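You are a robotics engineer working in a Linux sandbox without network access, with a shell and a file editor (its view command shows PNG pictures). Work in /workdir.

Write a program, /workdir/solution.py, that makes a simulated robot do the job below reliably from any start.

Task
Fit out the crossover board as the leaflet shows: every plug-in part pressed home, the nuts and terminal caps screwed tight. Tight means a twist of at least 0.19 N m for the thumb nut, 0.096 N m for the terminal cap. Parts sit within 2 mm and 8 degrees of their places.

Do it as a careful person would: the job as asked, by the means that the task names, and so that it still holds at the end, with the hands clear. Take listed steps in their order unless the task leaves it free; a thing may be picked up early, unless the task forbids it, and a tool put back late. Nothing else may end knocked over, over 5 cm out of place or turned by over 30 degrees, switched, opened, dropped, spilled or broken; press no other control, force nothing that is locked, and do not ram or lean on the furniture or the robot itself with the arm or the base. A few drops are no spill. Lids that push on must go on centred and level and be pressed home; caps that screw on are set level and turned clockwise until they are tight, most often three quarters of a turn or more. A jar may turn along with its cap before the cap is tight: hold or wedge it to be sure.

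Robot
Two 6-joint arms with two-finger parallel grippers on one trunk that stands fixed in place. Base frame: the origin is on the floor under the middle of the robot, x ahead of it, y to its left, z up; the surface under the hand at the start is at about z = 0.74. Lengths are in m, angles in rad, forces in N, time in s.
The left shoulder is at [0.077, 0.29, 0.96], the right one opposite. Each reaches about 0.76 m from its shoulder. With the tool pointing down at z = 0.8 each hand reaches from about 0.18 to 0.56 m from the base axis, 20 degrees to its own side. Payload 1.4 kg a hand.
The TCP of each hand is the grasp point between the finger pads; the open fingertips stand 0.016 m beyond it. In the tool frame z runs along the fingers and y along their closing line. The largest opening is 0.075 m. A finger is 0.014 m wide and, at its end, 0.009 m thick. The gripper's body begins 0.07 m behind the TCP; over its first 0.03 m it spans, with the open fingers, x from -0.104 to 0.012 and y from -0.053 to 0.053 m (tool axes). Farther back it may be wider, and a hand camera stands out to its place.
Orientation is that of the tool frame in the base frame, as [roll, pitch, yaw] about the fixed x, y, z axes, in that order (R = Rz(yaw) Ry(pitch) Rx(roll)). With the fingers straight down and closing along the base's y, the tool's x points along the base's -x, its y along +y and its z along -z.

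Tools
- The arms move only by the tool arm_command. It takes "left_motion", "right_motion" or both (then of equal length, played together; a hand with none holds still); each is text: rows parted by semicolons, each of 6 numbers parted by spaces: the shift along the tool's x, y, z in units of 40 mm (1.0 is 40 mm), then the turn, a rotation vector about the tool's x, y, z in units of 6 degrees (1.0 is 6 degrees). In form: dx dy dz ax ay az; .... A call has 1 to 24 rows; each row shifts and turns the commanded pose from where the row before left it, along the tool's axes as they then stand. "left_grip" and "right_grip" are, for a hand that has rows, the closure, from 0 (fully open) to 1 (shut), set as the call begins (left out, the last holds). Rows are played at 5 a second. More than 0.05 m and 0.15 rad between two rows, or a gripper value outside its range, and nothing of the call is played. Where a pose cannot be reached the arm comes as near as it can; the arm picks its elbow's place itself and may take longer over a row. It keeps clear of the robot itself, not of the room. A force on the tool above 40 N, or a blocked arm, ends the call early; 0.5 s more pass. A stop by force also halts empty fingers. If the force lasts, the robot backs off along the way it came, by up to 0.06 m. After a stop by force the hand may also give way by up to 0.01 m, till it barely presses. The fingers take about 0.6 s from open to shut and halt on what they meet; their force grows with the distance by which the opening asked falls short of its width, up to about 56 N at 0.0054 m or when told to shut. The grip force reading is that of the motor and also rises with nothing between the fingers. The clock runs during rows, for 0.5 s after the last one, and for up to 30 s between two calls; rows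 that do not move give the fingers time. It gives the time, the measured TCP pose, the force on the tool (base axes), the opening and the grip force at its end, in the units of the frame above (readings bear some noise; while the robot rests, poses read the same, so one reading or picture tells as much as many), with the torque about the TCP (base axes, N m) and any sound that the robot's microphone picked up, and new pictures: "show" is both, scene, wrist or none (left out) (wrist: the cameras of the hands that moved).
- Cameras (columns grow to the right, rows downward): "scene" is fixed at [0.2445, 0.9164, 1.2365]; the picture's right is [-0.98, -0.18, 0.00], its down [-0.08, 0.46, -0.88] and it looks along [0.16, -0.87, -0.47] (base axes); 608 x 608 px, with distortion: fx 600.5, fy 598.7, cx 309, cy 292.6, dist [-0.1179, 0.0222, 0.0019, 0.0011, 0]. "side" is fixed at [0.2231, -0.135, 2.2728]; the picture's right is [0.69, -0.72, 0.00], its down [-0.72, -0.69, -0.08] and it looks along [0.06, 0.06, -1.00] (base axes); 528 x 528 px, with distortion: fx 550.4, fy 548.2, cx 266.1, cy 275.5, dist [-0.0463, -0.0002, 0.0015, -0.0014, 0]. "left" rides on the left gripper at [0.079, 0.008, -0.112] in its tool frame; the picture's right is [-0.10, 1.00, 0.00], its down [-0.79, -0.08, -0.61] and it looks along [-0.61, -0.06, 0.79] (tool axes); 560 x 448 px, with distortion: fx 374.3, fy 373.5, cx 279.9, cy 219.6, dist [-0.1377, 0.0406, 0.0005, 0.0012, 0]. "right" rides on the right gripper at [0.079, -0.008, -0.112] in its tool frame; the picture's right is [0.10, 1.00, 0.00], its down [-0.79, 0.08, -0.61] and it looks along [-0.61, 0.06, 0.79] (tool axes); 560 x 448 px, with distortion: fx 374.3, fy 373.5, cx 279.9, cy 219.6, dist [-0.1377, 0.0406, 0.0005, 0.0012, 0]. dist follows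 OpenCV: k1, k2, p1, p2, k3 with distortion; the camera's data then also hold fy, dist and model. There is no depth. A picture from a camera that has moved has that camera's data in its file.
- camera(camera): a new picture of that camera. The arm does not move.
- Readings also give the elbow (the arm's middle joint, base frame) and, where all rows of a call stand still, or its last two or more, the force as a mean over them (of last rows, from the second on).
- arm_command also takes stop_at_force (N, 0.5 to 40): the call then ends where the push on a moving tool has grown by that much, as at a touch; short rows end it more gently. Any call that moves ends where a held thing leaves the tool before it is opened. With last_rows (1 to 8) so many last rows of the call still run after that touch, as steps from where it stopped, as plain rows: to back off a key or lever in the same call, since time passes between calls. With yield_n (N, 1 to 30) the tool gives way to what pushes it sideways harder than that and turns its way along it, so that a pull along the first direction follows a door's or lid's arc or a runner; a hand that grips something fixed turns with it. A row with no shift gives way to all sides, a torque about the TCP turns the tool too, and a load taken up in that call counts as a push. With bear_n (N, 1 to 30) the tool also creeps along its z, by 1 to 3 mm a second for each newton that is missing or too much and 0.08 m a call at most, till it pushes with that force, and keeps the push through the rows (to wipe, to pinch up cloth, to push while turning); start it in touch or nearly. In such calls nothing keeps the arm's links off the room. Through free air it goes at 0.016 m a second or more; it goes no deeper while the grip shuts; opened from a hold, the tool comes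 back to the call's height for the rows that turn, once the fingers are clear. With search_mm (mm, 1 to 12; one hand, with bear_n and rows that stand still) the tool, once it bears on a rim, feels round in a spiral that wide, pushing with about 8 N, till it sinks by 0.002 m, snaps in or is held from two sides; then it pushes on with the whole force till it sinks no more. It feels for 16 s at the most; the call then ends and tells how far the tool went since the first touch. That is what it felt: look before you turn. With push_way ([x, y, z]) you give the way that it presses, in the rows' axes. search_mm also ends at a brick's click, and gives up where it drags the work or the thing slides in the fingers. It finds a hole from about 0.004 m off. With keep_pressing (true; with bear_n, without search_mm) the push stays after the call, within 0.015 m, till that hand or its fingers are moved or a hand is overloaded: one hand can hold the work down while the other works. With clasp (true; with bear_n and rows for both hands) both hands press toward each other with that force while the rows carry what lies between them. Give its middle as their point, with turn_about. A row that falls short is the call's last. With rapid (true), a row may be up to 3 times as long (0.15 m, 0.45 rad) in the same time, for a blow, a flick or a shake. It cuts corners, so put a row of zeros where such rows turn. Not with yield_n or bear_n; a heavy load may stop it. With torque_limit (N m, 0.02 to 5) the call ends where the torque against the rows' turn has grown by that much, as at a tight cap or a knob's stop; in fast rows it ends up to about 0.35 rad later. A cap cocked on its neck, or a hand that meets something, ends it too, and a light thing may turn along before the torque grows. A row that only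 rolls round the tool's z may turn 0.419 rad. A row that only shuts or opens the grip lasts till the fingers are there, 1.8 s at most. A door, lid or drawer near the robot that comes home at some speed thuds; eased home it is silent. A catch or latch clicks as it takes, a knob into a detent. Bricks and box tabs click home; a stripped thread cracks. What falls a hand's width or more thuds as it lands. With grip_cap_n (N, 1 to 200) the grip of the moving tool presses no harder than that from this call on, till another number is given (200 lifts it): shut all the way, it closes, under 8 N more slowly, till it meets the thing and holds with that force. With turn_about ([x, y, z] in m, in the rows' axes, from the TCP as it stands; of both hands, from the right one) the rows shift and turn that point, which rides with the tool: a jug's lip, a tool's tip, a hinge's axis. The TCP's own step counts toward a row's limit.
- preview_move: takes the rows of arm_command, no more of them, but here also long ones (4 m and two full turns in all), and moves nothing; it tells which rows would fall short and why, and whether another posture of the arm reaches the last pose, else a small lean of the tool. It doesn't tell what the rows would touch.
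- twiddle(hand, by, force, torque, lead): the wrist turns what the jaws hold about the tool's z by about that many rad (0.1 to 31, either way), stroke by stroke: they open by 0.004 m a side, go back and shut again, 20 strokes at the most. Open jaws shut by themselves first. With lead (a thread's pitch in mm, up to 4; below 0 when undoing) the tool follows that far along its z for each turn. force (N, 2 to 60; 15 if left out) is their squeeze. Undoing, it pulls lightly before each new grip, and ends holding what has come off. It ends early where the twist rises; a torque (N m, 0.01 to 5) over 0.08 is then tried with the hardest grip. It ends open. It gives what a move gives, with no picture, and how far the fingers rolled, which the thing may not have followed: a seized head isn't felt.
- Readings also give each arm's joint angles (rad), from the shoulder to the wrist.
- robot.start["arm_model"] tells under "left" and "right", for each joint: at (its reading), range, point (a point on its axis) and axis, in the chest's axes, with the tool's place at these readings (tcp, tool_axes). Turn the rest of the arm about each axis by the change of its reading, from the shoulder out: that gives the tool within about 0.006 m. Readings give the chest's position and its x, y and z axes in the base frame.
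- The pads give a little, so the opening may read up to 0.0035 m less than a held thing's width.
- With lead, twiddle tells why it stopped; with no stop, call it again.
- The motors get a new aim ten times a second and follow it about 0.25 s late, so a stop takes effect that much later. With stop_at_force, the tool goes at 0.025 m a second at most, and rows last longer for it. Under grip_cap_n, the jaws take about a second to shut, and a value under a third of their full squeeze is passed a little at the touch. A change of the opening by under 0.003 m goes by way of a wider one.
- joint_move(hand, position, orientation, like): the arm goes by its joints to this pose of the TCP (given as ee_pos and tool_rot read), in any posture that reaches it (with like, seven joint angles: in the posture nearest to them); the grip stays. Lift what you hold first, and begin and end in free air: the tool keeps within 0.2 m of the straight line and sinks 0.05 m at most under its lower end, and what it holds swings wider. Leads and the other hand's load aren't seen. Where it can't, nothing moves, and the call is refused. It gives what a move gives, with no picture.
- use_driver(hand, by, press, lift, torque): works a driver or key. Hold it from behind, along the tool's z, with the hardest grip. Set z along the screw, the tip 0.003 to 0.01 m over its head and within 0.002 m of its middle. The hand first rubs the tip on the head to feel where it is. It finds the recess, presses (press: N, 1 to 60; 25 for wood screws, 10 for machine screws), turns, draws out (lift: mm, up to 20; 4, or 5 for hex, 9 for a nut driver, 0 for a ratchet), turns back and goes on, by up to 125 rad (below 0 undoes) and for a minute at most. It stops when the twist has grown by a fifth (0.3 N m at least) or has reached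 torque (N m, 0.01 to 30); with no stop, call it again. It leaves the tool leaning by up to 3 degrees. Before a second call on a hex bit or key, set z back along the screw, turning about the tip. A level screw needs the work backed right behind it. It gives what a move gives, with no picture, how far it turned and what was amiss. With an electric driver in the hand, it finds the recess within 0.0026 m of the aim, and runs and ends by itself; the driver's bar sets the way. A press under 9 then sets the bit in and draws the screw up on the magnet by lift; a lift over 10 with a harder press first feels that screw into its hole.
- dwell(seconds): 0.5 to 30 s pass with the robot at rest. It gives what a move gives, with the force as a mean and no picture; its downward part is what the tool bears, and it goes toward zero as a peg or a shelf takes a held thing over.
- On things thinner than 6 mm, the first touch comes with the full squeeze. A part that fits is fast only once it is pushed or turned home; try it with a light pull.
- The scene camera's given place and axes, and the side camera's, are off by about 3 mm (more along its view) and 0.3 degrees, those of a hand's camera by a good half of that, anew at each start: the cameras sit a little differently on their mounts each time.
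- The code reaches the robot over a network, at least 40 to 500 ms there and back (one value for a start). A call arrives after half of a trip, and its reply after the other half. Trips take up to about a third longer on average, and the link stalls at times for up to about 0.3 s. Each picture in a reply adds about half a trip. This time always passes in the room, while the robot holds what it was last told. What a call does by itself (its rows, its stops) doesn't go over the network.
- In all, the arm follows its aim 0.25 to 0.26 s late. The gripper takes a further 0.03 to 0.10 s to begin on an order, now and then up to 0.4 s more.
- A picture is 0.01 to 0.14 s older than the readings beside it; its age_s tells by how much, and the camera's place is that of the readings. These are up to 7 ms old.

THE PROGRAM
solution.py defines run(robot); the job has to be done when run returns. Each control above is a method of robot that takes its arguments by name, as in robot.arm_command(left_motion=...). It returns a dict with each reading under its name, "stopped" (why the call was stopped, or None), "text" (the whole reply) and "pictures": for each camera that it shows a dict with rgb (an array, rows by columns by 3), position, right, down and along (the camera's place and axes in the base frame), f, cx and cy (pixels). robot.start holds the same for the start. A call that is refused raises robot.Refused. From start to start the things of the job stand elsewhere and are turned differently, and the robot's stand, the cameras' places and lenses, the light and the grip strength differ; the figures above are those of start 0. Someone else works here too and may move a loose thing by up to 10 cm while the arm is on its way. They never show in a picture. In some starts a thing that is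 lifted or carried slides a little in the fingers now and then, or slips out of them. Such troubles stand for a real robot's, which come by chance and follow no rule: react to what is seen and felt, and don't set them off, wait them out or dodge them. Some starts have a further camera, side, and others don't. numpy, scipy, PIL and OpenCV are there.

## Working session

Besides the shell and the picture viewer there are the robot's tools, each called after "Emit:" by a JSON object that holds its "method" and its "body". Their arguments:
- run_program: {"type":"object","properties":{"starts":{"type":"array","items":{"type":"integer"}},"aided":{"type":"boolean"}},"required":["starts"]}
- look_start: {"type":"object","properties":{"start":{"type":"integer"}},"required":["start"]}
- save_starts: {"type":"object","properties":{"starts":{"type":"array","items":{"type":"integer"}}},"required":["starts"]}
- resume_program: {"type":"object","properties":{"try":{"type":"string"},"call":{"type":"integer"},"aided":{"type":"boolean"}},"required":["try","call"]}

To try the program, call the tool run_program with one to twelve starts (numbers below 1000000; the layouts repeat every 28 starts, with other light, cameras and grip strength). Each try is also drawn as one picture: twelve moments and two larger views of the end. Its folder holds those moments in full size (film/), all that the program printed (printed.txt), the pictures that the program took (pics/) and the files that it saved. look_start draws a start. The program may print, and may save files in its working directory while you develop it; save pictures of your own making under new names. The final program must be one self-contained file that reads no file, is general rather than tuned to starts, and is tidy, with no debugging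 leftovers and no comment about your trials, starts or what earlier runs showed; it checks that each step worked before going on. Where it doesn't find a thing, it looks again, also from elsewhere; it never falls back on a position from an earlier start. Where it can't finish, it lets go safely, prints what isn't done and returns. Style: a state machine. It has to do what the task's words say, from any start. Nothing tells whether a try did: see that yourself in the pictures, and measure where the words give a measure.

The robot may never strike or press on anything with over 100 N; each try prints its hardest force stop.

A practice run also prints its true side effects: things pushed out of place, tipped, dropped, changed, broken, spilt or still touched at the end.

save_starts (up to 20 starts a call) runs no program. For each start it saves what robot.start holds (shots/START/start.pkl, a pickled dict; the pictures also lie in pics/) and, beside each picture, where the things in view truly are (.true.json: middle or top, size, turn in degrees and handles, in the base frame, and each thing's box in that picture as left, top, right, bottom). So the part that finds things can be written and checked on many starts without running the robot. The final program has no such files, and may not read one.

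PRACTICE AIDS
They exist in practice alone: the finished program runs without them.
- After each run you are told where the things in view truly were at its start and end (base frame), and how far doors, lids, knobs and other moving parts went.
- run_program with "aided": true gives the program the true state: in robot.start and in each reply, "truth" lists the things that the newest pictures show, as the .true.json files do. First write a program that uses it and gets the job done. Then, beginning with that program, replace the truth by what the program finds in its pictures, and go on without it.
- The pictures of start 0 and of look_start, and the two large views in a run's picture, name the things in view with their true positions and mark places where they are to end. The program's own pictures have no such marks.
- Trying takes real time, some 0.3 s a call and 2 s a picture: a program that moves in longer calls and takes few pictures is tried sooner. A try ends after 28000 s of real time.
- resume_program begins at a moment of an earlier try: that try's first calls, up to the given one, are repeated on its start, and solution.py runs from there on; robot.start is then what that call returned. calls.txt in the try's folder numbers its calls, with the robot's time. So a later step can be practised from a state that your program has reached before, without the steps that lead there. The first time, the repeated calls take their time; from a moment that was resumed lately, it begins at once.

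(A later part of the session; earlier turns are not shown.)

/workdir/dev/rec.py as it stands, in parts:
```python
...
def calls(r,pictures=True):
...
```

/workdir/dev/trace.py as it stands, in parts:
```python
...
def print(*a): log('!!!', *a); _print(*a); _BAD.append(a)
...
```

```bash
cd /workdir && cat src/l_work.py
```

```text
from k_see import *


# ------------------------------------------------------------------ handling

FULL_GRIP, GENTLE_GRIP = 200, 20


class Handler(Looker):
    """Picks parts up, looks at them in the hand, passes them on and lays them aside."""

    @property
    def holder(self):
        return next((arm for arm in self.arms if arm.load), None)

    def check_hold(self, arm, view, shifts=(2, 0.4, 2), turns=(0.7, 4, 0.7)):
        """Measure with a hand's own camera how the part sits in its fingers, and tell whether it has moved in them.

        That camera tells little along its line of sight, so a large change has to fit much better than a small one."""
        part = arm.load
        kind, pose, axes = part.kind, arm.pose @ part.in_hand, inv(part.in_hand)
        x, _, z = (part.in_hand - arm.mount)[:3, 3]
        slight = spread_along(axes @ turn(1, np.arctan2(x, z)), (1, 0.3, 0.4), (0.3, 0.5, 0.3))
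        near, support, _ = fit_part(kind, [view], pose, slight, radii=(4, 3, 2))
        far, better = refit(kind, view, pose, spread_along(axes, shifts, turns))
        first, second = (view.project(apply(fit, part_balls(kind)[:, :3])) for fit in (near, far))
        gain = (better - support) * (norm(first - second).max() > 1.5 * view.scale(pose[:3, 3]))
        moved = gain > 0.2 and support < 0.48
        part.in_hand, part.steady = inv(arm.pose) @ (far if moved else near), support > 0.42 and gain < 0.17
        return moved

    def close_in(self, arm, part, grasp):
        """Bring the open fingers round a part; they are lined up with it before their tips get there."""
        arm.clear_opening = arm.opening
        depth = FINGER_TIP + 3 - apply(inv(grasp), part_balls(part.kind)[:, :3])[:, 2].min()
        backs = [min(depth, APPROACH - 8)] + [7] * bool(depth > 18) + [0]
        for back in backs:
            tool = part.pose @ grasp @ shift([0, 0, -back])
            for allowed in (3.5, 4.5):
                self.slide(arm, tool, 0.35 if back == backs[0] else 0.15, hold=1)
                if norm(self.settle(arm, tool)) < allowed:
                    break
            else:
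                raise Trouble('the fingers have met something')

    def take(self, arm, part, widths, force=FULL_GRIP):
        """Shut the fingers on a part that is between the widths wide. It comes to lie in the middle between them, and
        square to the pads where the opening tells of its flanks."""
        kind = part.kind
        self.grip(arm, 0, hold=1 if force == FULL_GRIP else 4, grip_cap_n=force)
        if not widths[0] - 4.5 < arm.opening < widths[1] + 1.5:
            raise Trouble(f'the fingers have missed the {kind.name}')
        part.in_hand = hold = inv(arm.pose) @ part.pose
        flanks = [unit(hold[1, :3] * [1, 1, 0])] if kind.round else [EX, EY, -EX, -EY]
        ways = [hold[:3, :3] @ flank for flank in flanks if -4.5 < arm.opening - norm(flank * kind.size) < 1.5]
        way = max([way for way in ways if way[1] > 0.55], key=lambda way: way[1], default=EY)
        hold[:3, :3] = Rotation.from_rotvec(np.cross(way, EY) / np.sinc(np.arccos(min(way[1], 1)) / np.pi)).as_matrix() @ hold[:3, :3]
        hold[1, 3] = (arm.opening + 1.5 - np.abs(hold[1, :3]) @ kind.size) / 2 * np.round(hold[1, 2])
        for each in self.arms:
            each.load = part if each is arm else None

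    def let_go(self, arm):
        part, arm.load = arm.load, None
        part.pose, part.in_hand = arm.pose @ part.in_hand, None
        arm.clear_opening = arm.opening + 2 * MARGINS[2] + 2

    def rise(self, arm):
        """How far a hand has to rise for its part to be clear of the things next to it."""
        balls = place_balls(arm.pose @ arm.load.in_hand, part_balls(arm.load.kind))
        middle = np.append(balls[:, :2].mean(0), balls[:, 2].min())
        tops = [(solid.centre + solid.extent)[2] for solid in self.things() if solid.distance(middle) < 12]
        return max([30] + [top + 10 - middle[2] for top in tops])

    def withdraw(self, arm, **options):
        """Take a hand out of a tight spot: with a load it rises, without one it opens and backs off."""
        if not arm.load and arm.opening < arm.clear_opening - 1.5:
            self.play({arm: arm.joints[None]}, {arm: arm.clear_opening}, hold=1, grip_cap_n=FULL_GRIP)
        goal = shift([0, 0, self.rise(arm)]) @ arm.pose if arm.load else arm.pose @ shift([0, 0, -APPROACH + 5])
        path = np.clip(arm.solve(between(arm.pose, goal, 8)), JOINT_LOW, JOINT_HIGH)
        arm.clear_opening = None
        return self.follow({arm: path}, 0.3, hold=1, **options)

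    def get_clear(self):
        """After a mishap, give up a part that has left the fingers, and take the hands out of tight spots."""
        self.call('dwell', seconds=0.6)
        for arm in self.arms:
            if arm.has_lost_load:
                self.parts.remove(arm.load)
                arm.load, self.last_seen = None, arm.pose[:3, 3]
        for arm in self.arms:
            if arm.clear_opening is not None:
                self.withdraw(arm)

    def pick_up(self, arm, part, grasp):
        kind, grasps = part.kind, Grasps(part.kind, grasp[None])
        width, margin = grasps.width[0], self.margins(arm, part, grasps)[0][0]
        square = np.abs(grasp[2, 1]) < 0.02 and (kind.round or np.abs(grasp[:2, 1]).max() > 0.999)
        reply = self.go_alone(arm, arm.solve(part.pose @ grasp @ shift([0, 0, -APPROACH])), min(width + 2 * margin, OPEN))
        view, solids = self.look(arm, reply), BOARD + RAILS + self.things(part)
        if share_in_sight(kind, view, part.pose, solids) > 0.4:
            pose, support = refit(kind, view, part.pose, spread_along(inv(part.pose), [2, 2, 0.7], [0.5, 0.5, 2]), solids)
            coloured = kind.colour not in HUES or likeness(kind, pose, [view], solids) > 0.1
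            if support < 0.3 or norm((pose - part.pose)[:3, 3]) > 6 or not coloured:
                raise Trouble(f'the {kind.name} is not where it was')
            part.pose = pose
        self.close_in(arm, part, grasp)
        self.take(arm, part, (width, width) if square else (min(kind.size), width), FULL_GRIP if square else GENTLE_GRIP)
        view = self.look(arm, self.withdraw(arm, show='wrist'))
        self.check_hold(arm, view, *() if square else ((2, 2, 1), (2, 4, 8)))

    def meet(self, giver, stands, opening):
        """Take both arms to the first of the stands that they can get to; returns the reply."""
        taker = self.other(giver)
        for offer, wait in islice(stands, 6):
            with suppress(NoWay):
                return self.travel({giver: offer, taker: wait}, {taker: opening}, show='wrist')
        raise Trouble('the hands cannot meet')

    def watches(self, arm, sides, farthest):
        """Stands at which the other hand's camera looks at the held part from one of its sides."""
        viewer, draw = self.other(arm), lambda low, high: self.random.uniform(low, high, 400)
        tools = (self.random.choice(sides, 400) @ shift(draw(160, farthest)[:, None] * EZ) @ turn(0, np.pi)
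                 @ turn(2, draw(-np.pi, np.pi)) @ turn(0, -draw(4, 16) * DEG) @ inv(viewer.mount))
        tools = tools[hands_gap(arm.load.in_hand @ tools, arm.opening, OPEN) > 23]
        if len(tools):
            for offer, watch in self.meetings(arm, inv(arm.load.in_hand), self.random.choice(tools, 6000), 0):
                if self.room_between({arm: offer, viewer: watch}, {arm: arm.opening, viewer: OPEN}) > 22:
                    yield offer, watch

    def present(self, arm, used):
        """Hold a part up to the other hand's camera so that its pins show, from a side not yet used; returns that view.

        The can is shown from nearly straight below, other parts from about their own level."""
        part, viewer = arm.load, self.other(arm)
        kind, grasp = part.kind, inv(part.in_hand)
        hand, body = Hand(grasp, arm.opening), Solid(np.eye(4), kind.half, kind.round)
        pins = np.vstack([pin_strokes(kind).reshape(-1, 3) * end for end in ((1,) if kind.round else (1, -1))])
        best, leeway = (165 * DEG, 15 * DEG) if kind is CAN else (90 * DEG, 53 * DEG)
        slants = self.random.uniform(-1, 1, 100)
        sides = turn(2, self.random.uniform(-np.pi, np.pi, 100)) @ turn(1, best + leeway * slants)
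        merits = [np.mean(~hand.hides(160 * way, pins) & ~body.hides(160 * way, pins)) - 0.8 * abs(slant) * leeway
                  - np.mean(hand.hides(160 * way, part_balls(kind)[:, :3]))
                  - 0.5 * sum(norm(way - side) < 0.6 * leeway for side in used)
                  for way, slant in zip(sides[:, :3, 2], slants)]
        stands = (stand for count in range(4, 64, 3) for stand in self.watches(arm, sides[np.argsort(merits)[-count:]], 196 + count))
        return self.look(viewer, self.meet(arm, stands, OPEN))

    def showings(self, arm, count):
        """Views of a held part from several sides, each with the part's pose in it and its support; they also correct the hold."""
        part, used = arm.load, []
        for _ in range(count):
            view, own, steady = self.present(arm, used), self.look(arm), part.steady
            steady &= not self.check_hold(arm, own)
            held, axes = arm.pose @ part.in_hand, inv(part.in_hand)
            pose, support = refit(part.kind, view, held, spread_along(axes, [2.5] * 3, [1, 3 if steady else 8, 1]))
            slips = spread_along(axes, (1, 0, 1), (0, 1 / DEG, 0))
            slip = slips @ untwist(inv(held) @ pose)
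            if support > 0.55 and (not steady or abs(slip[4]) > 4 * DEG):
                part.in_hand = part.in_hand @ twist(slip @ slips)
                self.check_hold(arm, own, turns=(0.7, 0.7, 0.7))
            part.steady |= steady or support > 0.58 - 0.08 * part.moves
            used.append(unit(apply(inv(pose), view.eye)))
            yield view, pose, support

    def find_roll(self, arm):
        """Turn the can's pose in the hand so that it has its pins where two views of its bottom agree that they are."""
        part, angles, found = arm.load, np.arange(0, 180, 0.5) * DEG, []
        for view, pose, _ in self.showings(arm, 5):
            evidence = roll_evidence(view, pose, turn(2, angles))
            if evidence is None:
                part.in_hand, found = part.in_hand @ turn(0, np.pi), []
            elif evidence.max() > 0.15:
                roll = angles[np.argmax(evidence)]
                near = [wrap(other - roll, np.pi) for other in found if abs(wrap(other - roll, np.pi)) < 4 * DEG]
                found.append(roll)
                if near:
                    part.in_hand = part.in_hand @ turn(2, roll + np.mean(near + [0]))
                    return
        raise Trouble('the pins of the can capacitor are not to be seen')

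    def find_top(self, arm):
        """Turn a part's pose in the hand so that it has its top where it is seen."""
        part, kind, turns, evidence = arm.load, arm.load.kind, turnings(arm.load.kind), 0
        for view, pose, support in self.showings(arm, 3):
            evidence = evidence + support * top_evidence(kind, [view], pose @ turns)
            if kind.torque:
                evidence += 0.4 * top_evidence(kind, [self.look(arm)], arm.pose @ part.in_hand @ turns)
            if lead_of_best(evidence, turns) > 1.5 + bool(kind.torque) and (part.steady or np.argmax(evidence)):
                break
        part.steady &= evidence.max() > -1 - part.moves
        evidence[0] += 1.5 * part.oriented
        part.in_hand = part.in_hand @ turns[np.argmax(evidence)]
        if np.argmax(evidence) and kind.torque:
            next(self.showings(arm, 1))

    def examine(self, arm):
        """Find out with both hands' cameras how the part sits in the fingers, and which way up."""
        part = arm.load
        if part.kind is CAN:
            self.find_roll(arm)
        elif part.kind.pitch or not part.oriented:
            self.find_top(arm)
        else:
            for _ in self.showings(arm, 3):
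                if part.steady:
                    break
        part.oriented = True

    def hand_over(self, giver, taken):
        """Pass a part on to the other hand's grasp taken, unless it has shifted so that the hands would touch."""
        taker, part = self.other(giver), giver.load
        width, before = Grasps(part.kind, taken[None]).width[0], part.in_hand
        stands = (stand for _ in range(10) for stand in self.meetings(giver, inv(before), taken))
        reply = self.meet(giver, stands, width + 2 * MARGINS[1])
        views = [self.look(arm, reply) for arm in (giver, taker)]
        self.check_hold(giver, views[0])
        if hands_apart(part.kind, inv(part.in_hand), Grasps(part.kind, taken[None]))[0] < 0.5:
            return
        part.pose, support = refit(part.kind, views[1], giver.pose @ part.in_hand, spread_along(np.eye(4), [1.5] * 3, [1] * 3))
        if support < 0.25:
            raise Trouble(f'the {part.kind.name} is not where it should be')
        self.close_in(taker, part, taken)
        self.take(taker, part, (width, width))
        giver.clear_opening, taker.clear_opening = giver.opening + 2 * MARGINS[2] + 2, None
        self.grip(giver, giver.clear_opening, grip_cap_n=FULL_GRIP)
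        reply = self.follow({arm: self.line(arm, arm.pose @ shift([0, 0, -25])) for arm in self.arms}, 0.3, show='wrist')
        giver.clear_opening = None
        self.check_hold(taker, self.look(taker, reply))
        part.oriented &= part.kind is not CAN

    def lay_aside(self, arm):
        """Put the part on the open table, where it can best be taken from to its place."""
        part, options = arm.load, []
        place = min((place for place in PLACES if place.kind is part.kind), key=lambda place: bool(self.filled(place)))
        goal = (arm.pose[:3, 3] + place.pose[:3, 3]) / 2 if part.kind.pitch else place.pose[:3, 3]
        for pose in islice(self.free_places(arm, part, goal), 14):
            options.append((self.best_way(Part(part.kind, pose), place)[1] + 0.15 * len(options), pose))
            if np.isfinite([cost for cost, _ in options]).sum() > 5:
                break
        if not options:
            raise Trouble(f'there is no room for the {part.kind.name}')
        pose = min(options, key=lambda option: option[0])[1]
        reply = self.go_alone(arm, arm.solve(shift([0, 0, 28]) @ pose @ inv(part.in_hand)))
        self.check_hold(arm, self.look(arm, reply))
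        arm.clear_opening = arm.opening
        self.slide(arm, shift([0, 0, 0.5]) @ pose @ inv(part.in_hand), 0.2, hold=1)
        self.press(arm, part.in_hand[:3, 3], [0, 0, -2], rows=2)
        self.let_go(arm)
        part.moves += 1
        self.withdraw(arm)
```

```bash
cd /workdir && cat src/i_move.py; cat dev/rec.py; cat dev/t123.py | head -40
```

```text
from h_rig import *
from itertools import islice, repeat


# ------------------------------------------------------- moving about the bench

PARKED = {side: inverse(inv(ARM_BASE[side]) @ downward([310, 445 * sign, 1000], 0.3 * sign, 0.25))
          for side, sign in zip(SIDES, (1, -1))}
TRAVEL_GAP = 14.0
BENT = 0.8  # An elbow that is straighter than this follows its aim badly.


class NoWay(Trouble):
    """The arms cannot get to where they are wanted."""


class Part:
    """A part, with its pose on the bench or in a hand.

    The score tells how well pictures bear the pose out. Rough means that only its whereabouts are known, sure that
    its kind is, oriented that its top is, and steady that its seat in the fingers is."""

    def __init__(self, kind, pose, score=0.0, rough=False):
        self.kind, self.pose, self.score, self.rough = kind, pose, score, rough
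        self.sure = self.oriented = self.steady = False
        self.in_hand = self.place = None
        self.failures = self.moves = 0

    @property
    def upright(self):
        return self.pose[2, 2] > 0.9

    @property
    def on_board(self):
        return bool(np.all(np.abs(self.pose[:2, 3]) < BOARD[1].half[:2]))

    @property
    def solids(self):
        kind = self.kind
        if self.rough:
            return [Solid(shift(self.pose[:3, 3]), [norm(kind.half[1:]) + 3] * 2 + [kind.half.max() + 5], True)]
        body = Solid(self.pose, kind.half, kind.round)
        if not kind.pitch or self.place:
            return [body]
        pins = self.pose @ shift([0, 0, -kind.half[2] - PIN_LENGTH / 2])
        return [body, Solid(pins, [1, kind.pitch / 2 + 1, PIN_LENGTH / 2])]


class Mover(Rig):
    """The rig, with what it knows of the things around it."""

    def __init__(self, robot):
        super().__init__(robot)
        self.parts = []
        self.backdrop = [BACK_OF_BENCH]
        self.random = np.random.default_rng(0)

    def things(self, skip=None):
        """What stands on the board and the table."""
        return FITTINGS + [solid for part in self.parts if part is not skip and part.in_hand is None for solid in part.solids]

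    def obstacles(self, skip=None):
        beam = Solid(self.calibration.arms['base'] @ BEAM.pose, BEAM.half)
        return [TABLE_TOP, beam] + self.backdrop + BOARD + RAILS + self.things(skip)

    def room(self, arm, joints, opening=None, skip=None):
        """How far the arm keeps from the obstacles at each set of joint angles."""
        return gaps(arm.balls(joints, opening)[..., 1:, :], self.obstacles(skip))

    def room_between(self, joints, openings):
        """How far the arms keep from each other, at their joint angles and openings."""
        a, b = (arm.balls(joints[arm], openings[arm]) for arm in self.arms)
        links = len(LINK_BALLS) + 2
        return np.min([hand_gaps(balls, arm.tool(joints[arm]), openings[arm]) for arm, balls in zip(self.arms, (b, a))]
                      + [ball_gaps(a[..., :links, :], b[..., :links, :]) - 10], 0)

    def backed(self, arm, joints, back):
        return np.clip(self.calibration.joints(arm.side, arm.tool(joints) @ shift([0, 0, -back])), JOINT_LOW, JOINT_HIGH)

    def raised(self, arm, joints, height):
        lifted = self.calibration.joints(arm.side, shift([0, 0, height]) @ arm.tool(joints))
        return lifted if arm.leeway(lifted) > 0.02 else np.clip(joints + np.array([0, -1.5, 1, 0, 0, 0]) * height / 400,
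                                                                JOINT_LOW + 0.03, JOINT_HIGH - 0.03)

    def routes(self, arm, start, goal, opening):
        """Joint paths from the start to the goal that keep clear of the obstacles, the plainest first."""
        leave, arrive = self.backed(arm, start, 60), self.backed(arm, goal, 60)
        detours = [[], [arrive], [leave], [leave, arrive]]
        for height in (50, 110):
            up, over = self.raised(arm, start, height), self.raised(arm, goal, height)
            detours += [[self.raised(arm, (start + goal) / 2, height)], [up], [over], [up, over]]
        detours += [[leave, PARKED[arm.side], arrive], [up, PARKED[arm.side], over]]
        detours += [[up, (up + over) / 2 + self.random.normal(0, 0.4, 6), over] for _ in range(25)]
        for detour in detours:
            path = interpolate([start] + detour + [goal])
            if all(arm.leeway(joints) > -0.03 for joints in detour) and arm.spares_itself(path[2:-2]).all():
                if keeps_clear(self.room(arm, path, opening), TRAVEL_GAP):
                    yield path

    def clear_paths(self, stands, goals, openings):
        """Paths on which the arms that have goals get there from their stands at the same time, if there are any."""
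        choices = [self.routes(arm, stands[arm], goals[arm], openings[arm]) if arm in goals
                   else repeat(np.array([stands[arm]] * 2)) for arm in self.arms]
        for pair in islice(zip(*choices), 14 if len(goals) == 1 else 2):
            paths = dict(zip(self.arms, pair))
            rows = {arm: np.vstack([stands[arm], path]) for arm, path in pace(paths, 0.6).items()}
            if keeps_clear(self.room_between(rows, openings), 20):
                return {arm: paths[arm] for arm in goals}

    def schedules(self, goals):
        """Ways to reach the goals in stages: at once, in turn, and with one arm or both parked first."""
        yield [goals]
        for parked in range(3):
            for order in (self.arms, self.arms[::-1]):
                stages = [{arm: PARKED[arm.side]} for arm in order[::-1][:parked]]
                stages += [{arm: goals[arm]} for arm in order if arm in goals]
                if len(stages) > 1:
                    yield stages

    def travel(self, goals, grips=None, **options):
        """Take one arm or both to joint angles, and their fingers to the openings in grips."""
        grips = grips or {}
        openings = {arm: max(arm.opening, grips.get(arm, 0)) for arm in self.arms}
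        for stages in self.schedules(goals):
            stands, plan = {arm: arm.joints for arm in self.arms}, []
            for stage in stages:
                plan.append(self.clear_paths(stands, stage, openings))
                stands |= stage
                if not plan[-1] or (stage is not stages[-1] and self.room_between(stands, openings) < 20):
                    break
            else:
                for paths in plan[:-1]:
                    self.run_paths(paths, grips)
                return self.run_paths(plan[-1], grips, **options)
        raise NoWay('there is no clear way')

    def run_paths(self, paths, grips, **options):
        for arm in paths:
            self.anchor(arm)
            arm.trim = np.eye(4)
        reply = self.follow(paths, grips={arm: grips[arm] for arm in grips if arm in paths}, hold=1, **options)
        miss = max(norm((forward(arm.joints) - forward(path[-1]))[:3, 3]) for arm, path in paths.items())
        if miss > 20:
            for arm in paths:
                if arm.adrift:
                    self.anchor(arm)
            self.follow({arm: path[np.argmin(norm(path - arm.joints))::-1] for arm, path in paths.items()}, 0.6)
        for arm in paths:
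            arm.moves += np.inf if miss > 10 else 0
        if miss > 20:
            raise Trouble('an arm has been held up on its way')
        return reply

    def picture(self, camera, reply=None):
        """The camera's picture in the reply, or else a new one."""
        return (reply or {}).get('pictures', {}).get(camera) or self.robot.camera(camera=camera)['pictures'][camera]

    def look(self, arm, reply=None):
        view = self.view(arm, self.picture(arm.side, reply))
        carried = [Solid(each.pose @ each.load.in_hand, each.load.kind.half + 2, each.load.kind.round)
                   for each in self.arms if each.load]
        self.learn(arm, view, self.things() + carried + [self.other(arm).hand] * self.are_close())
        return view

    def are_close(self):
        return bool(norm(self.arms[0].pose[:3, 3] - self.arms[1].pose[:3, 3]) < 330)

    def viewpoints(self, arm, target, distances=(180, 240), elevations=(55, 88), apart_from=(), aims=(2, 19), count=1):
        """Joint angles at which the hand's camera has the target ahead of its fingers, the nearest first."""
        draw = lambda low, high: self.random.uniform(low, high, 3000)
        bearing = turn(2, draw(-np.pi, np.pi)) @ turn(1, (90 + draw(*elevations)) * DEG)
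        cameras = (shift(target) @ bearing @ shift(-draw(*distances)[:, None] * EZ) @ turn(2, draw(-np.pi, np.pi))
                   @ turn(0, -draw(*aims) * DEG))
        joints = self.calibration.joints(arm.side, cameras @ inv(arm.mount))
        cost = norm((joints - arm.joints) * [2, 2, 1.5, 1, 1, 0.7]) + 0.004 * norm(cameras[:, :3, 3] - target)
        cost += 2 * np.maximum(0.6 + (cameras @ inv(arm.mount))[:, 2, 2], 0) + 8 * np.maximum(BENT - joints[:, 2], 0)
        for view in apart_from:
            cost += 6 * np.maximum(0.55 - norm(unit(view.eye - target) + bearing[:, :3, 2]), 0)
        order = np.flatnonzero(arm.can_take(joints, 0.06 if self.calibration.sightings[arm.side] else 0.3))
        order, found = order[np.argsort(cost[order])], []
        for batch in (order[:8], order[8:80]):
            if len(batch) and len(found) < count:
                found += list(joints[batch[self.room(arm, joints[batch], None if arm.load else OPEN) > 20]])
        return found[:count]

    def look_from(self, arm, joints):
        return self.look(arm, self.go_alone(arm, joints, None if arm.load else OPEN))

    def go_alone(self, arm, joints, opening=None):
        """Take an arm to joint angles and a picture from there, with the other arm out of the way."""
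        idle = self.other(arm)
        goals = {arm: joints} | ({idle: PARKED[idle.side]} if np.abs(idle.joints - PARKED[idle.side]).max() > 0.1 else {})
        return self.travel(goals, {arm: opening} if opening else {}, show='wrist' if len(goals) == 1 else 'none')


def keeps_clear(room, gap):
    """Whether a path keeps the gap, or near its ends at least no less than the ends themselves."""
    steps = np.arange(len(room))
    return bool(np.all(room >= np.minimum(gap, np.minimum(room[0] + steps, room[-1] + steps[::-1]) - 1.5)))
import pickle,glob,cv2,os,numpy as np
def rundir(r):
    g=glob.glob(f'/workdir/runs/{r}');return g[0]
def calls(r,pictures=True):
    d=rundir(r);out=[];f=open(d+'/calls.pkl','rb')
    while True:
        try: out.append(pickle.load(f))
        except EOFError: break
    if pictures:
        files={}
        for p in sorted(glob.glob(d+'/pics/*.png'),key=lambda p:int(os.path.basename(p).split('_')[0])): files.setdefault(p[:-4].rsplit('_',1)[1],[]).append(p)
        for n,a,rep in out:
            if isinstance(rep,dict):
                for k,p in rep['pictures'].items(): p['file']=files[k].pop(0)
    return out
def load(p):
    p=dict(p);p['rgb']=cv2.imread(p['file'])[...,::-1].copy();return p
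import re,glob,sys
for f in sorted(glob.glob('runs/0[2-9][0-9]_start*/log.txt')):
    if f[5:8]<sys.argv[1]: continue
    L=open(f).read().splitlines();kind=''
    for i,l in enumerate(L):
        m=re.match(r'#\d+ t\d+ cpu\d+ (LOCATE|TIGHTEN) (.*)',l)
        if m: kind=m[2]
        if l.startswith('!!!') and ('left the tool' in l or 'slipped' in l):
            nxt=next((x for x in L[i:] if 'measure '+kind in x),'')
            m=re.search(r'(True|False) (\[.*?\]) up (\[.*?\])',nxt)
            prev=next(x for x in L[i::-1] if re.match(r'    (took|hover|touch|pass|examined|release)',x)).split()[0]
            print(f[5:-8],l[4:10],prev,kind,*(m.groups() if m else ['-']))
```

```bash
cd /workdir && cat > dev/t140.py <<'E'
import sys;sys.path.insert(0,'dev')
from rec import *
C=calls('038_start139',False)
for i in list(range(340,346))+list(range(364,379)):
    n,a,r=C[i]
    if isinstance(r,dict):
        print(i,n,{k:(len(v.split(';')) if 'motion' in k else v) for k,v in a.items() if k not in('position','orientation','like')},np.round(r['left_ee_pos'],3),np.round(r['right_ee_pos'],3),round(r['left_grip_width'],4),round(r['right_grip_width'],4),r['stopped'] and r['stopped'][:30])
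E
python dev/t140.py; python dev/t123.py 030 | tail -50
```

```text
340 arm_command {'show': 'none', 'right_motion': 5} [0.31  0.445 0.999] [ 0.494 -0.19   0.752] 0.0393 0.0402 None
341 arm_command {'show': 'none', 'right_grip': 1.0, 'right_motion': 2, 'grip_cap_n': 200} [0.31  0.445 0.999] [ 0.496 -0.189  0.752] 0.0393 0.024 None
342 arm_command {'show': 'wrist', 'right_motion': 5} [0.31  0.445 0.999] [ 0.494 -0.189  0.779] 0.0393 0.024 None
343 joint_move {'hand': 'right'} [0.31  0.445 0.999] [ 0.494 -0.189  0.779] 0.0393 0.024 None
344 arm_command {'show': 'wrist', 'right_motion': 18} [0.31  0.445 0.999] [ 0.512 -0.147  0.805] 0.0393 0.0001 stopped in row 8 (right hand):
345 dwell {'seconds': 0.6} [0.31  0.445 0.999] [ 0.511 -0.148  0.804] 0.0393 0.0001 None
364 arm_command {'show': 'none', 'right_grip': 1.0, 'right_motion': 2, 'grip_cap_n': 200} [0.31  0.445 0.999] [ 0.482 -0.205  0.755] 0.0393 0.024 None
365 arm_command {'show': 'wrist', 'right_motion': 5} [0.31  0.445 0.999] [ 0.483 -0.206  0.784] 0.0393 0.024 None
366 joint_move {'hand': 'right'} [0.31  0.445 0.999] [ 0.483 -0.206  0.784] 0.0393 0.024 None
367 arm_command {'show': 'wrist', 'left_grip': 0.53333333333368, 'right_motion': 21, 'left_motion': 21} [0.409 0.108 0.885] [0.401 0.042 0.846] 0.0349 0.024 None
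368 arm_command {'show': 'none', 'left_motion': 7} [0.4   0.08  0.871] [0.401 0.042 0.846] 0.0349 0.024 None
369 arm_command {'show': 'none', 'left_motion': 2} [0.399 0.079 0.873] [0.401 0.042 0.846] 0.0349 0.024 None
370 arm_command {'show': 'none', 'left_motion': 2} [0.399 0.08  0.874] [0.401 0.042 0.846] 0.0349 0.024 None
371 arm_command {'show': 'none', 'left_motion': 8} [0.397 0.067 0.867] [0.401 0.042 0.846] 0.0349 0.024 None
372 arm_command {'show': 'none', 'left_motion': 2} [0.395 0.066 0.868] [0.401 0.042 0.846] 0.0349 0.024 None
373 arm_command {'show': 'none', 'left_grip': 1.0, 'left_motion': 2, 'grip_cap_n': 200} [0.394 0.066 0.869] [0.401 0.042 0.846] 0.0239 0.024 None
374 arm_command {'show': 'none', 'right_grip': 0.5733333333333333, 'right_motion': 1, 'grip_cap_n': 200} [0.394 0.066 0.869] [0.401 0.042 0.848] 0.0239 0.0319 None
375 arm_command {'show': 'wrist', 'left_motion': 6, 'right_motion': 6} [0.404 0.091 0.873] [0.398 0.018 0.853] 0.0239 0.0319 None
376 joint_move {'hand': 'left'} [0.404 0.091 0.873] [0.398 0.018 0.853] 0.0 0.0319 None
377 arm_command {'show': 'none', 'left_motion': 24, 'right_motion': 24} [0.405 0.095 0.873] [0.408 0.012 0.855] 0.0 0.0319 stopped in row 3 (left hand): 
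378 dwell {'seconds': 0.6} [0.405 0.095 0.872] [0.407 0.012 0.855] 0.0 0.0319 None
031_start11 FIT: a took thumb nut True [165.4, -131.2, -12.3] [0.0, 0.0, 1.0]
032_start10 FIT: a took medium coil True [-31.2, -427.7, -4.1] [0.0, -0.0, 1.0]
032_start15 FIT: a took thumb nut True [154.1, -40.8, -10.1] [-0.0, -0.01, 1.0]
033_start0 FIT: a took small coil -
034_start13 PICK:  took thumb nut True [150.8, -94.4, -8.3] [0.0, 0.0, 1.0]
034_start13 FIT: a took thumb nut True [71.8, -235.9, -10.8] [-0.01, -0.01, 1.0]
035_start25 PICK:  took medium coil True [12.4, -411.5, -5.0] [0.0, -0.0, 1.0]
036_start113 FIT: a took small coil True [155.9, -98.3, -8.2] [0.0, 0.0, 1.0]
036_start113 PICK:  took thumb nut True [-89.6, -437.4, -9.4] [0.0, 0.01, 1.0]
036_start118 FIT: a took large coil True [81.9, -218.0, -4.4] [-0.01, 0.0, 1.0]
036_start118 FIT: a examined cement resistor True [-21.7, -190.8, -12.2] [-1.0, 0.0, -0.0]
036_start121 FIT: a took large coil True [75.0, -200.7, -4.1] [0.01, -0.01, 1.0]
037_start122 FIT: a took medium coil False [53.8, 20.6, 11.4] [0.0, -0.01, 1.0]
037_start123 PICK:  took large coil True [-48.2, -312.5, -3.3] [-0.02, -0.01, 1.0]
037_start124 PICK:  took medium coil True [-65.8, -336.3, -6.1] [0.01, 0.01, 1.0]
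037_start124 DECIDE pass film capacitor True [38.8, 500.6, -7.3] [-1.0, -0.0, -0.01]
038_start137 PICK:  took medium coil True [56.2, -357.3, -3.7] [0.01, -0.01, 1.0]
038_start139 PICK:  took small coil True [-27.8, -252.9, -6.7] [-0.0, -0.0, 1.0]
038_start139 PICK:  took thumb nut False [114.5, -156.5, -3.8] [-1.0, -0.0, 0.01]
038_start139 FIT: a took thumb nut True [29.1, -223.5, -10.0] [-0.01, 0.01, -1.0]
038_start139 FIT: a took thumb nut False [47.8, 199.5, 13.2] [-1.0, 0.0, -0.01]
```

```bash
cd /workdir && cat src/j_grasp.py | sed -n 130,372p
```

```text
def open_balls(openings):
    """The hand as balls, for each of the openings."""
    return hand_balls(0) + np.multiply.outer(np.minimum(openings, OPEN), hand_balls(1) - hand_balls(0))


def hands_apart(kind, grasp, others):
    """How far two hands keep from each other when the part goes from the grasp to each of the others."""
    width = Grasps(kind, grasp[None]).width[0]
    relative = inv(grasp) @ others.poses
    room = np.full(len(others), -1.0)
    for taken in np.unique(others.width.round()):
        which = np.flatnonzero(others.width.round() == taken)
        gap = np.full(len(which), np.inf)
        for giver, taker, back in ((width, taken + 2 * MARGINS[1], 0), (width + 2 * MARGINS[2], taken, 0),
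                                   (width, taken + 2 * MARGINS[1], 15), (width + 2 * MARGINS[2], taken, -15)):
            live = gap > 1
            poses = shift([0, 0, -min(back, 0)]) @ relative[which[live]] @ shift([0, 0, -max(back, 0)])
            gap[live] = np.minimum(gap[live], hands_gap(poses, giver, taker))
        room[which] = gap
    return room


def takers(kind, grasp, choices):
    """Those of the choices with which the other hand can take a part over from the grasp."""
    choices = choices[choices.poses[:, :3, 2] @ grasp[:3, 2] < 0.45]
    room = hands_apart(kind, grasp, choices)
    choices = choices.plus(np.where(room > 1.5, 4 / np.maximum(room, 1) + 2 * ramp(room, 3, 1.5), np.inf))
    return choices.first_of(np.round(choices.poses[:, :3, 1:3].reshape(-1, 6), 2))


class Planner(Mover):
    """Chooses how to take a part, and how to pass it between the hands until one can fit it."""

    def posture_cost(self, arm, tools, lift):
        """What speaks against each tool pose; infinite if it is out of reach, also when lifted or drawn back."""
        joints = self.calibration.joints(arm.side, np.stack([tools, shift([0, 0, lift]) @ tools, tools @ shift([0, 0, -APPROACH])]))
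        leeway, elbow = arm.leeway(joints).min(0), np.minimum(joints, arm.posture(joints))[..., 2].min(0)
        fine = (leeway > 0.04) & (tools[:, 2, 2] < -0.6)
        fine[fine] = arm.can_take(joints[0, fine], 0.04)
        cost = 0.08 / np.maximum(leeway, 0.01) + 10 * ramp(elbow, 0.9, 0.4) ** 2
        return np.where(fine, cost + 5 * (1 + tools[:, 2, 2]), np.inf)

    def room_cost(self, arm, tools, openings, skip=None, backs=(0, 8, 20, APPROACH)):
        """What speaks against the room that the hand has on its way in; only the fingertips may go down to the table."""
        obstacles, room = self.obstacles(skip), np.full(len(tools), 8.0)
        balls = open_balls(openings)
        padded = balls + np.clip(0.08 * (6 - balls[..., 2:3]), 0, 6) * [0, 0, 0, 1]
        for back in backs:
            live = np.flatnonzero(room > 1)
            poses = tools[live] @ shift([0, 0, -back])
            there = place_balls(poses, padded[live])
            room[live] = np.min([room[live], gaps(there, obstacles[2:], 8.0), 5 * gaps(there, obstacles[:1], 2.0),
                                 self.beam_room(arm, poses, balls[live])], 0)
        live = np.flatnonzero(room > 1)
        room[live] *= gaps(arm.links(self.calibration.joints(arm.side, tools[live]))[:, 1:], obstacles) > 8
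        return np.where(room > 1, 1.5 / np.maximum(room, 1), np.inf)

    def beam_room(self, arm, tools, balls):
        """How far the hand keeps from the robot's own beam, both truly and by the readings that its controller goes by."""
        true, room = inv(self.calibration.arms['base']) @ tools, np.full(len(tools), np.inf)
        near = true[:, 0, 3] < 320
        read = ARM_BASE[arm.side] @ forward(self.calibration.joints(arm.side, tools[near]))
        room[near] = np.minimum(*[gaps(place_balls(poses, balls[near]), [BEAM], 8.0) for poses in (true[near], read)])
        return room

    def stand_cost(self, arm, tools, openings, lift, skip=None):
        cost = self.posture_cost(arm, tools, lift)
        live = np.isfinite(cost)
        cost[live] += self.room_cost(arm, tools[live], np.broadcast_to(openings, cost.shape)[live], skip)
        return cost

    def can_press(self, arm, tools, openings):
        """Whether the motors can aim as far beyond each tool pose as it takes to press a part home."""
        joints = self.calibration.joints(arm.side, shift([0, 0, PIN_LENGTH / 2]) @ tools)
        aims = joints + arm.strain(joints, FINGER_TIP * EZ, [0, 0, -20])
        return (joint_room(aims) > 0) & (self.beam_room(arm, arm.tool(aims), open_balls(openings)) > 0)

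    def margins(self, arm, part, grasps):
        """How much wider than the part the fingers had best be on each side (zero if there is no room), and the cost of that."""
        margin, cost = np.zeros(len(grasps)), np.full(len(grasps), np.inf)
        for each in MARGINS:
            todo, fresh = cost > 3 / each + 0.2, cost.copy()
            fresh[todo] = self.room_cost(arm, part.pose @ grasps.poses[todo], grasps.width[todo] + 2 * each, part) + 3 / each
            margin, cost = np.where(fresh < cost, each, margin), np.minimum(fresh, cost)
        return margin, cost

    def pick_grasps(self, arm, part, grasps):
        """Those of the grasps with which the arm can take a loose part up."""
        tips = apply(part.pose @ grasps.poses, np.array([[-7, 0, FINGER_TIP], [7, 0, FINGER_TIP]]))
        grasps = grasps[tips[..., 2].min(1) > TABLE + 0.5]
        grasps = grasps.plus(self.posture_cost(arm, part.pose @ grasps.poses, 30))
        grasps = grasps[np.isfinite(self.room_cost(arm, part.pose @ grasps.poses, grasps.width + 2 * MARGINS[2], part, (0,)))]
        grasps = grasps.varied(3)[:600]
        eyes = (part.pose @ grasps.poses @ shift([0, 0, -APPROACH]) @ arm.mount)[:, :3, 3]
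        blind = np.any([solid.hides(part.pose[:3, 3], eyes) for solid in self.things(part)], 0)
        return grasps.plus(self.margins(arm, part, grasps)[1] + 1.5 * blind + self.random.uniform(0, 1.5 * part.failures, len(grasps)))

    def fitting(self, arm, place, grasps):
        """For each grasp: the cost of fitting a part with it, the part's pose for that, and how far it can be screwed."""
        kind = place.kind
        turns = np.arange(0, 360, 180 if kind.pitch else 7.5) * DEG
        poses = place.pose @ turn(2, turns)
        tools = (poses @ grasps.poses[:, None]).reshape(-1, 4, 4)
        openings = np.repeat(grasps.width, len(turns)) + 2 * MARGINS[0 if kind.torque else 2]
        cost = self.stand_cost(arm, tools, openings, place.lift + 15)
        if kind.pitch:
            live = np.flatnonzero(np.isfinite(cost))
            cost[live[~self.can_press(arm, tools[live], openings[live])]] = np.inf
        cost = cost.reshape(len(grasps), len(turns))
        spans = np.zeros(cost.shape)
        if kind.torque:
            worst = np.maximum.accumulate([np.roll(cost, steps, 1) for steps in range(28)])
            strokes = worst[6:] + 10 / turns[6:28, None, None]
            cost, spans = strokes.min(0), turns[6 + strokes.argmin(0)]
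        best = np.arange(len(grasps)), cost.argmin(1)
        return cost[best], poses[best[1]], spans[best]

    def fitting_grasps(self, arm, place):
        grasps = head_grasps(place.kind)
        grasps = grasps.plus(self.fitting(arm, place, grasps)[0])[:700]
        if place.kind.pitch:
            return grasps
        poses = turn(2, np.arange(0, 360, 30) * DEG) @ grasps.poses[:, None]
        return Grasps(place.kind, poses.reshape(-1, 4, 4), np.repeat(grasps.cost, 12))

    def direct_grasps(self, arm, place, grasps):
        """Those of the grasps with which the arm can go on to fit the part itself."""
        grasps = grasps[grasps.poses[:, 2, 2] < -0.6]
        if not place.kind.pitch:
            grasps = grasps.first_of(np.round(grasps.poses[:, 2], 1))
        grasps = grasps[:80]
        return grasps.plus(self.fitting(arm, place, grasps)[0])

    def meetings(self, giver, grasp, taken, back=APPROACH):
        """Joint angles at which the giver offers a part in mid-air, and at which the other hand waits, back mm short of
        its pose taken; that may be a stack of poses to choose from."""
        taker = self.other(giver)
        middle = self.calibration.arms['base'][1, 3]
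        spots = self.random.uniform([-70, middle - 130, 75], [70, middle + 130, 230], (6000, 3))
        parts = twist(np.c_[spots, Rotation.random(6000, self.random).as_rotvec()])
        tools = np.stack([parts @ grasp, parts @ taken])
        tools = tools[:, np.all(tools[..., 2, 2] < 0.35, 0)]
        cost, stands = 0.002 * tools[0, :, 2, 3], []
        for arm, poses in zip((giver, taker), tools):
            joints = self.calibration.joints(arm.side, np.stack([poses, poses @ shift([0, 0, -back])]))
            room = arm.leeway(joints).min(0)
            cost += np.where(room > 0.08, 0.08 / np.maximum(room, 0.08) + 0.15 * norm(joints[0] - arm.joints), np.inf)
            stands.append(joints)
        order = np.argsort(cost)[:min(np.isfinite(cost).sum(), 48)]
        for best in np.split(order, [6, 18]):
            (give, leave), (take, wait) = stands[0][:, best], stands[1][:, best]
            fine = giver.can_take(give) & taker.can_take(take) & (ball_gaps(giver.links(give), taker.links(take)) > 20)
            for arm, joints in ((giver, give), (giver, leave), (taker, take), (taker, wait)):
                fine &= self.room(arm, joints) > 20
            fine &= hand_gaps(giver.links(give), taker.tool(take), 40) > 15
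            fine &= hand_gaps(taker.links(take), giver.tool(give), 40) > 15
            yield from zip(give[fine], wait[fine])

    def plan_way(self, place, starts, most=3):
        """The cheapest chain of (arm, grasp) from one of the arms' start grasps to a grasp that fits the part, with
        most handovers at most, and its cost."""
        kind, queue = place.kind, []
        finals = {arm: self.fitting_grasps(arm, place) for arm in self.arms} if most else {}
        least = {arm: grasps.cost.min(initial=np.inf) for arm, grasps in finals.items()}

        def add(cost, way, arm, grasps, done):
            ahead = 0 if done else 2.5 + min(PASSING_COST + least[self.other(arm)], 2 * PASSING_COST + 2.5 + least[arm])
            for grasp, more in zip(grasps.poses, grasps.cost):
                if np.isfinite(ahead):
                    heapq.heappush(queue, (cost + more + ahead, self.random.random(), cost + more, way + [(arm, grasp)], done))

        for arm, grasps in starts.items():
            add(0, [], arm, self.direct_grasps(arm, place, grasps)[:1], True)
            if most:
                add(0, [], arm, grasps.varied(1)[:60], False)
        for _ in range(150):
            if not queue:
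                break
            *_, cost, way, done = heapq.heappop(queue)
            arm, grasp = way[-1]
            if done and all(next(self.meetings(a, g, h), None) for (a, g), (_, h) in zip(way, way[1:])):
                return way, cost
            if not done:
                taker = self.other(arm)
                add(cost + PASSING_COST, way, taker, takers(kind, grasp, finals[taker])[:3], True)
                if len(way) < most:
                    add(cost + PASSING_COST, way, taker, takers(kind, grasp, passing_grasps(kind))[:4], False)
        return None, np.inf

    def best_way(self, part, place):
        """The chain of (arm, grasp) that takes a loose part to its place, and its cost; none if it had better be moved first."""
        starts = {arm: self.pick_grasps(arm, part, square_grasps(part)) for arm in self.arms}
        if part.kind.pitch or not part.upright:
            return self.plan_way(place, starts)
        way, cost = self.plan_way(place, starts, 0)
        pick, fit = (min(grasps.cost.min(initial=np.inf) for grasps in sets)
                     for sets in (starts.values(), (self.fitting_grasps(arm, place) for arm in self.arms)))
        return (way, cost) if cost < pick + fit + RELAY_COST * (1 + part.moves) else (None, np.inf)

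    def best_shift(self, part):
        """An arm and a grasp with which a loose part can at least be moved, or None."""
        families = [square_grasps] + [partial(makeshift_grasps, lean=lean * DEG) for lean in (0, 12, -12, 20, -20)]
        options = []
        for family in families:
            for arm in self.arms:
                grasps = self.pick_grasps(arm, part, family(part))
                options += [(cost, arm, grasp) for cost, grasp in zip(grasps.cost[:1], grasps.poses)]
            if options and min(cost for cost, *_ in options) < 4.8:
                break
        return min(options, key=lambda option: option[0])[1:] if options else None

    def free_places(self, arm, part, goal):
        """Poses in which the arm can let its part go on the open table, those with room and near the goal first."""
        kind, grasp = part.kind, inv(part.in_hand)
        spots = np.stack(np.meshgrid(np.arange(TABLE_FRONT + 20, 230, 12), np.arange(-500, 540, 12), TABLE + 8), -1).reshape(-1, 3)
        radius = kind.half[0] if kind.round and not kind.pitch else norm(kind.half[1:]) + 4
        room = gaps(np.c_[spots, np.full(len(spots), radius)][:, None], self.obstacles()[2:], 35)
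        room = np.minimum(room, 3 * (spots[:, 0] - TABLE_FRONT - radius) + 10)
        stretch = np.maximum(norm((spots - arm.foot[:3, 3])[:, :2]) - 480, 0)
        cost = np.where(room > 5, 30 / np.maximum(room, 5) + 0.015 * norm((spots - goal)[:, :2]) + 0.03 * stretch, np.inf)
        sides = [(np.eye(4), 6 * bool(kind.pitch)), (turn(0, np.pi), 5)]
        sides += [(turn(1, np.pi / 2) @ turn(2, roll), 4 * (not kind.pitch) + 3 * (abs(np.sin(roll)) > 0.5 and not kind.round))
                  for roll in np.arange(0, 360, 15 if kind.round else 90) * DEG]
        fingers, options = place_balls(grasp, hand_balls(arm.opening + 2 * MARGINS[2]))[:2 * len(FINGER_POINTS), :3], []
        for side, extra in sides:
            bottom, tips = (apply(side, points)[:, 2].min() for points in (part_balls(kind)[:, :3], fingers))
            drop = max(bottom - tips + 1.5, 0)
            if (side @ grasp)[2, 2] < -0.6 and drop < 15:
                options += [(shift([0, 0, drop - bottom - 8]) @ turn(2, yaw) @ side, extra + drop / 2)
                            for yaw in np.arange(0, 360, 15) * DEG]
        for _ in range(80 * bool(options)):
            spot = spots[np.argmin(cost)]
            if not np.isfinite(cost.min()):
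                return
            cost[norm(spots - spot) < 20] = np.inf
            poses = shift(spot) @ np.array([pose for pose, _ in options])
            against = self.stand_cost(arm, shift([0, 0, 2]) @ poses @ grasp, arm.opening + 2 * MARGINS[2], 30)
            against += [extra for _, extra in options]
            if against.min() < np.inf:
                cost[norm(spots - spot) < 35] = np.inf
                yield poses[np.argmin(against)]
```

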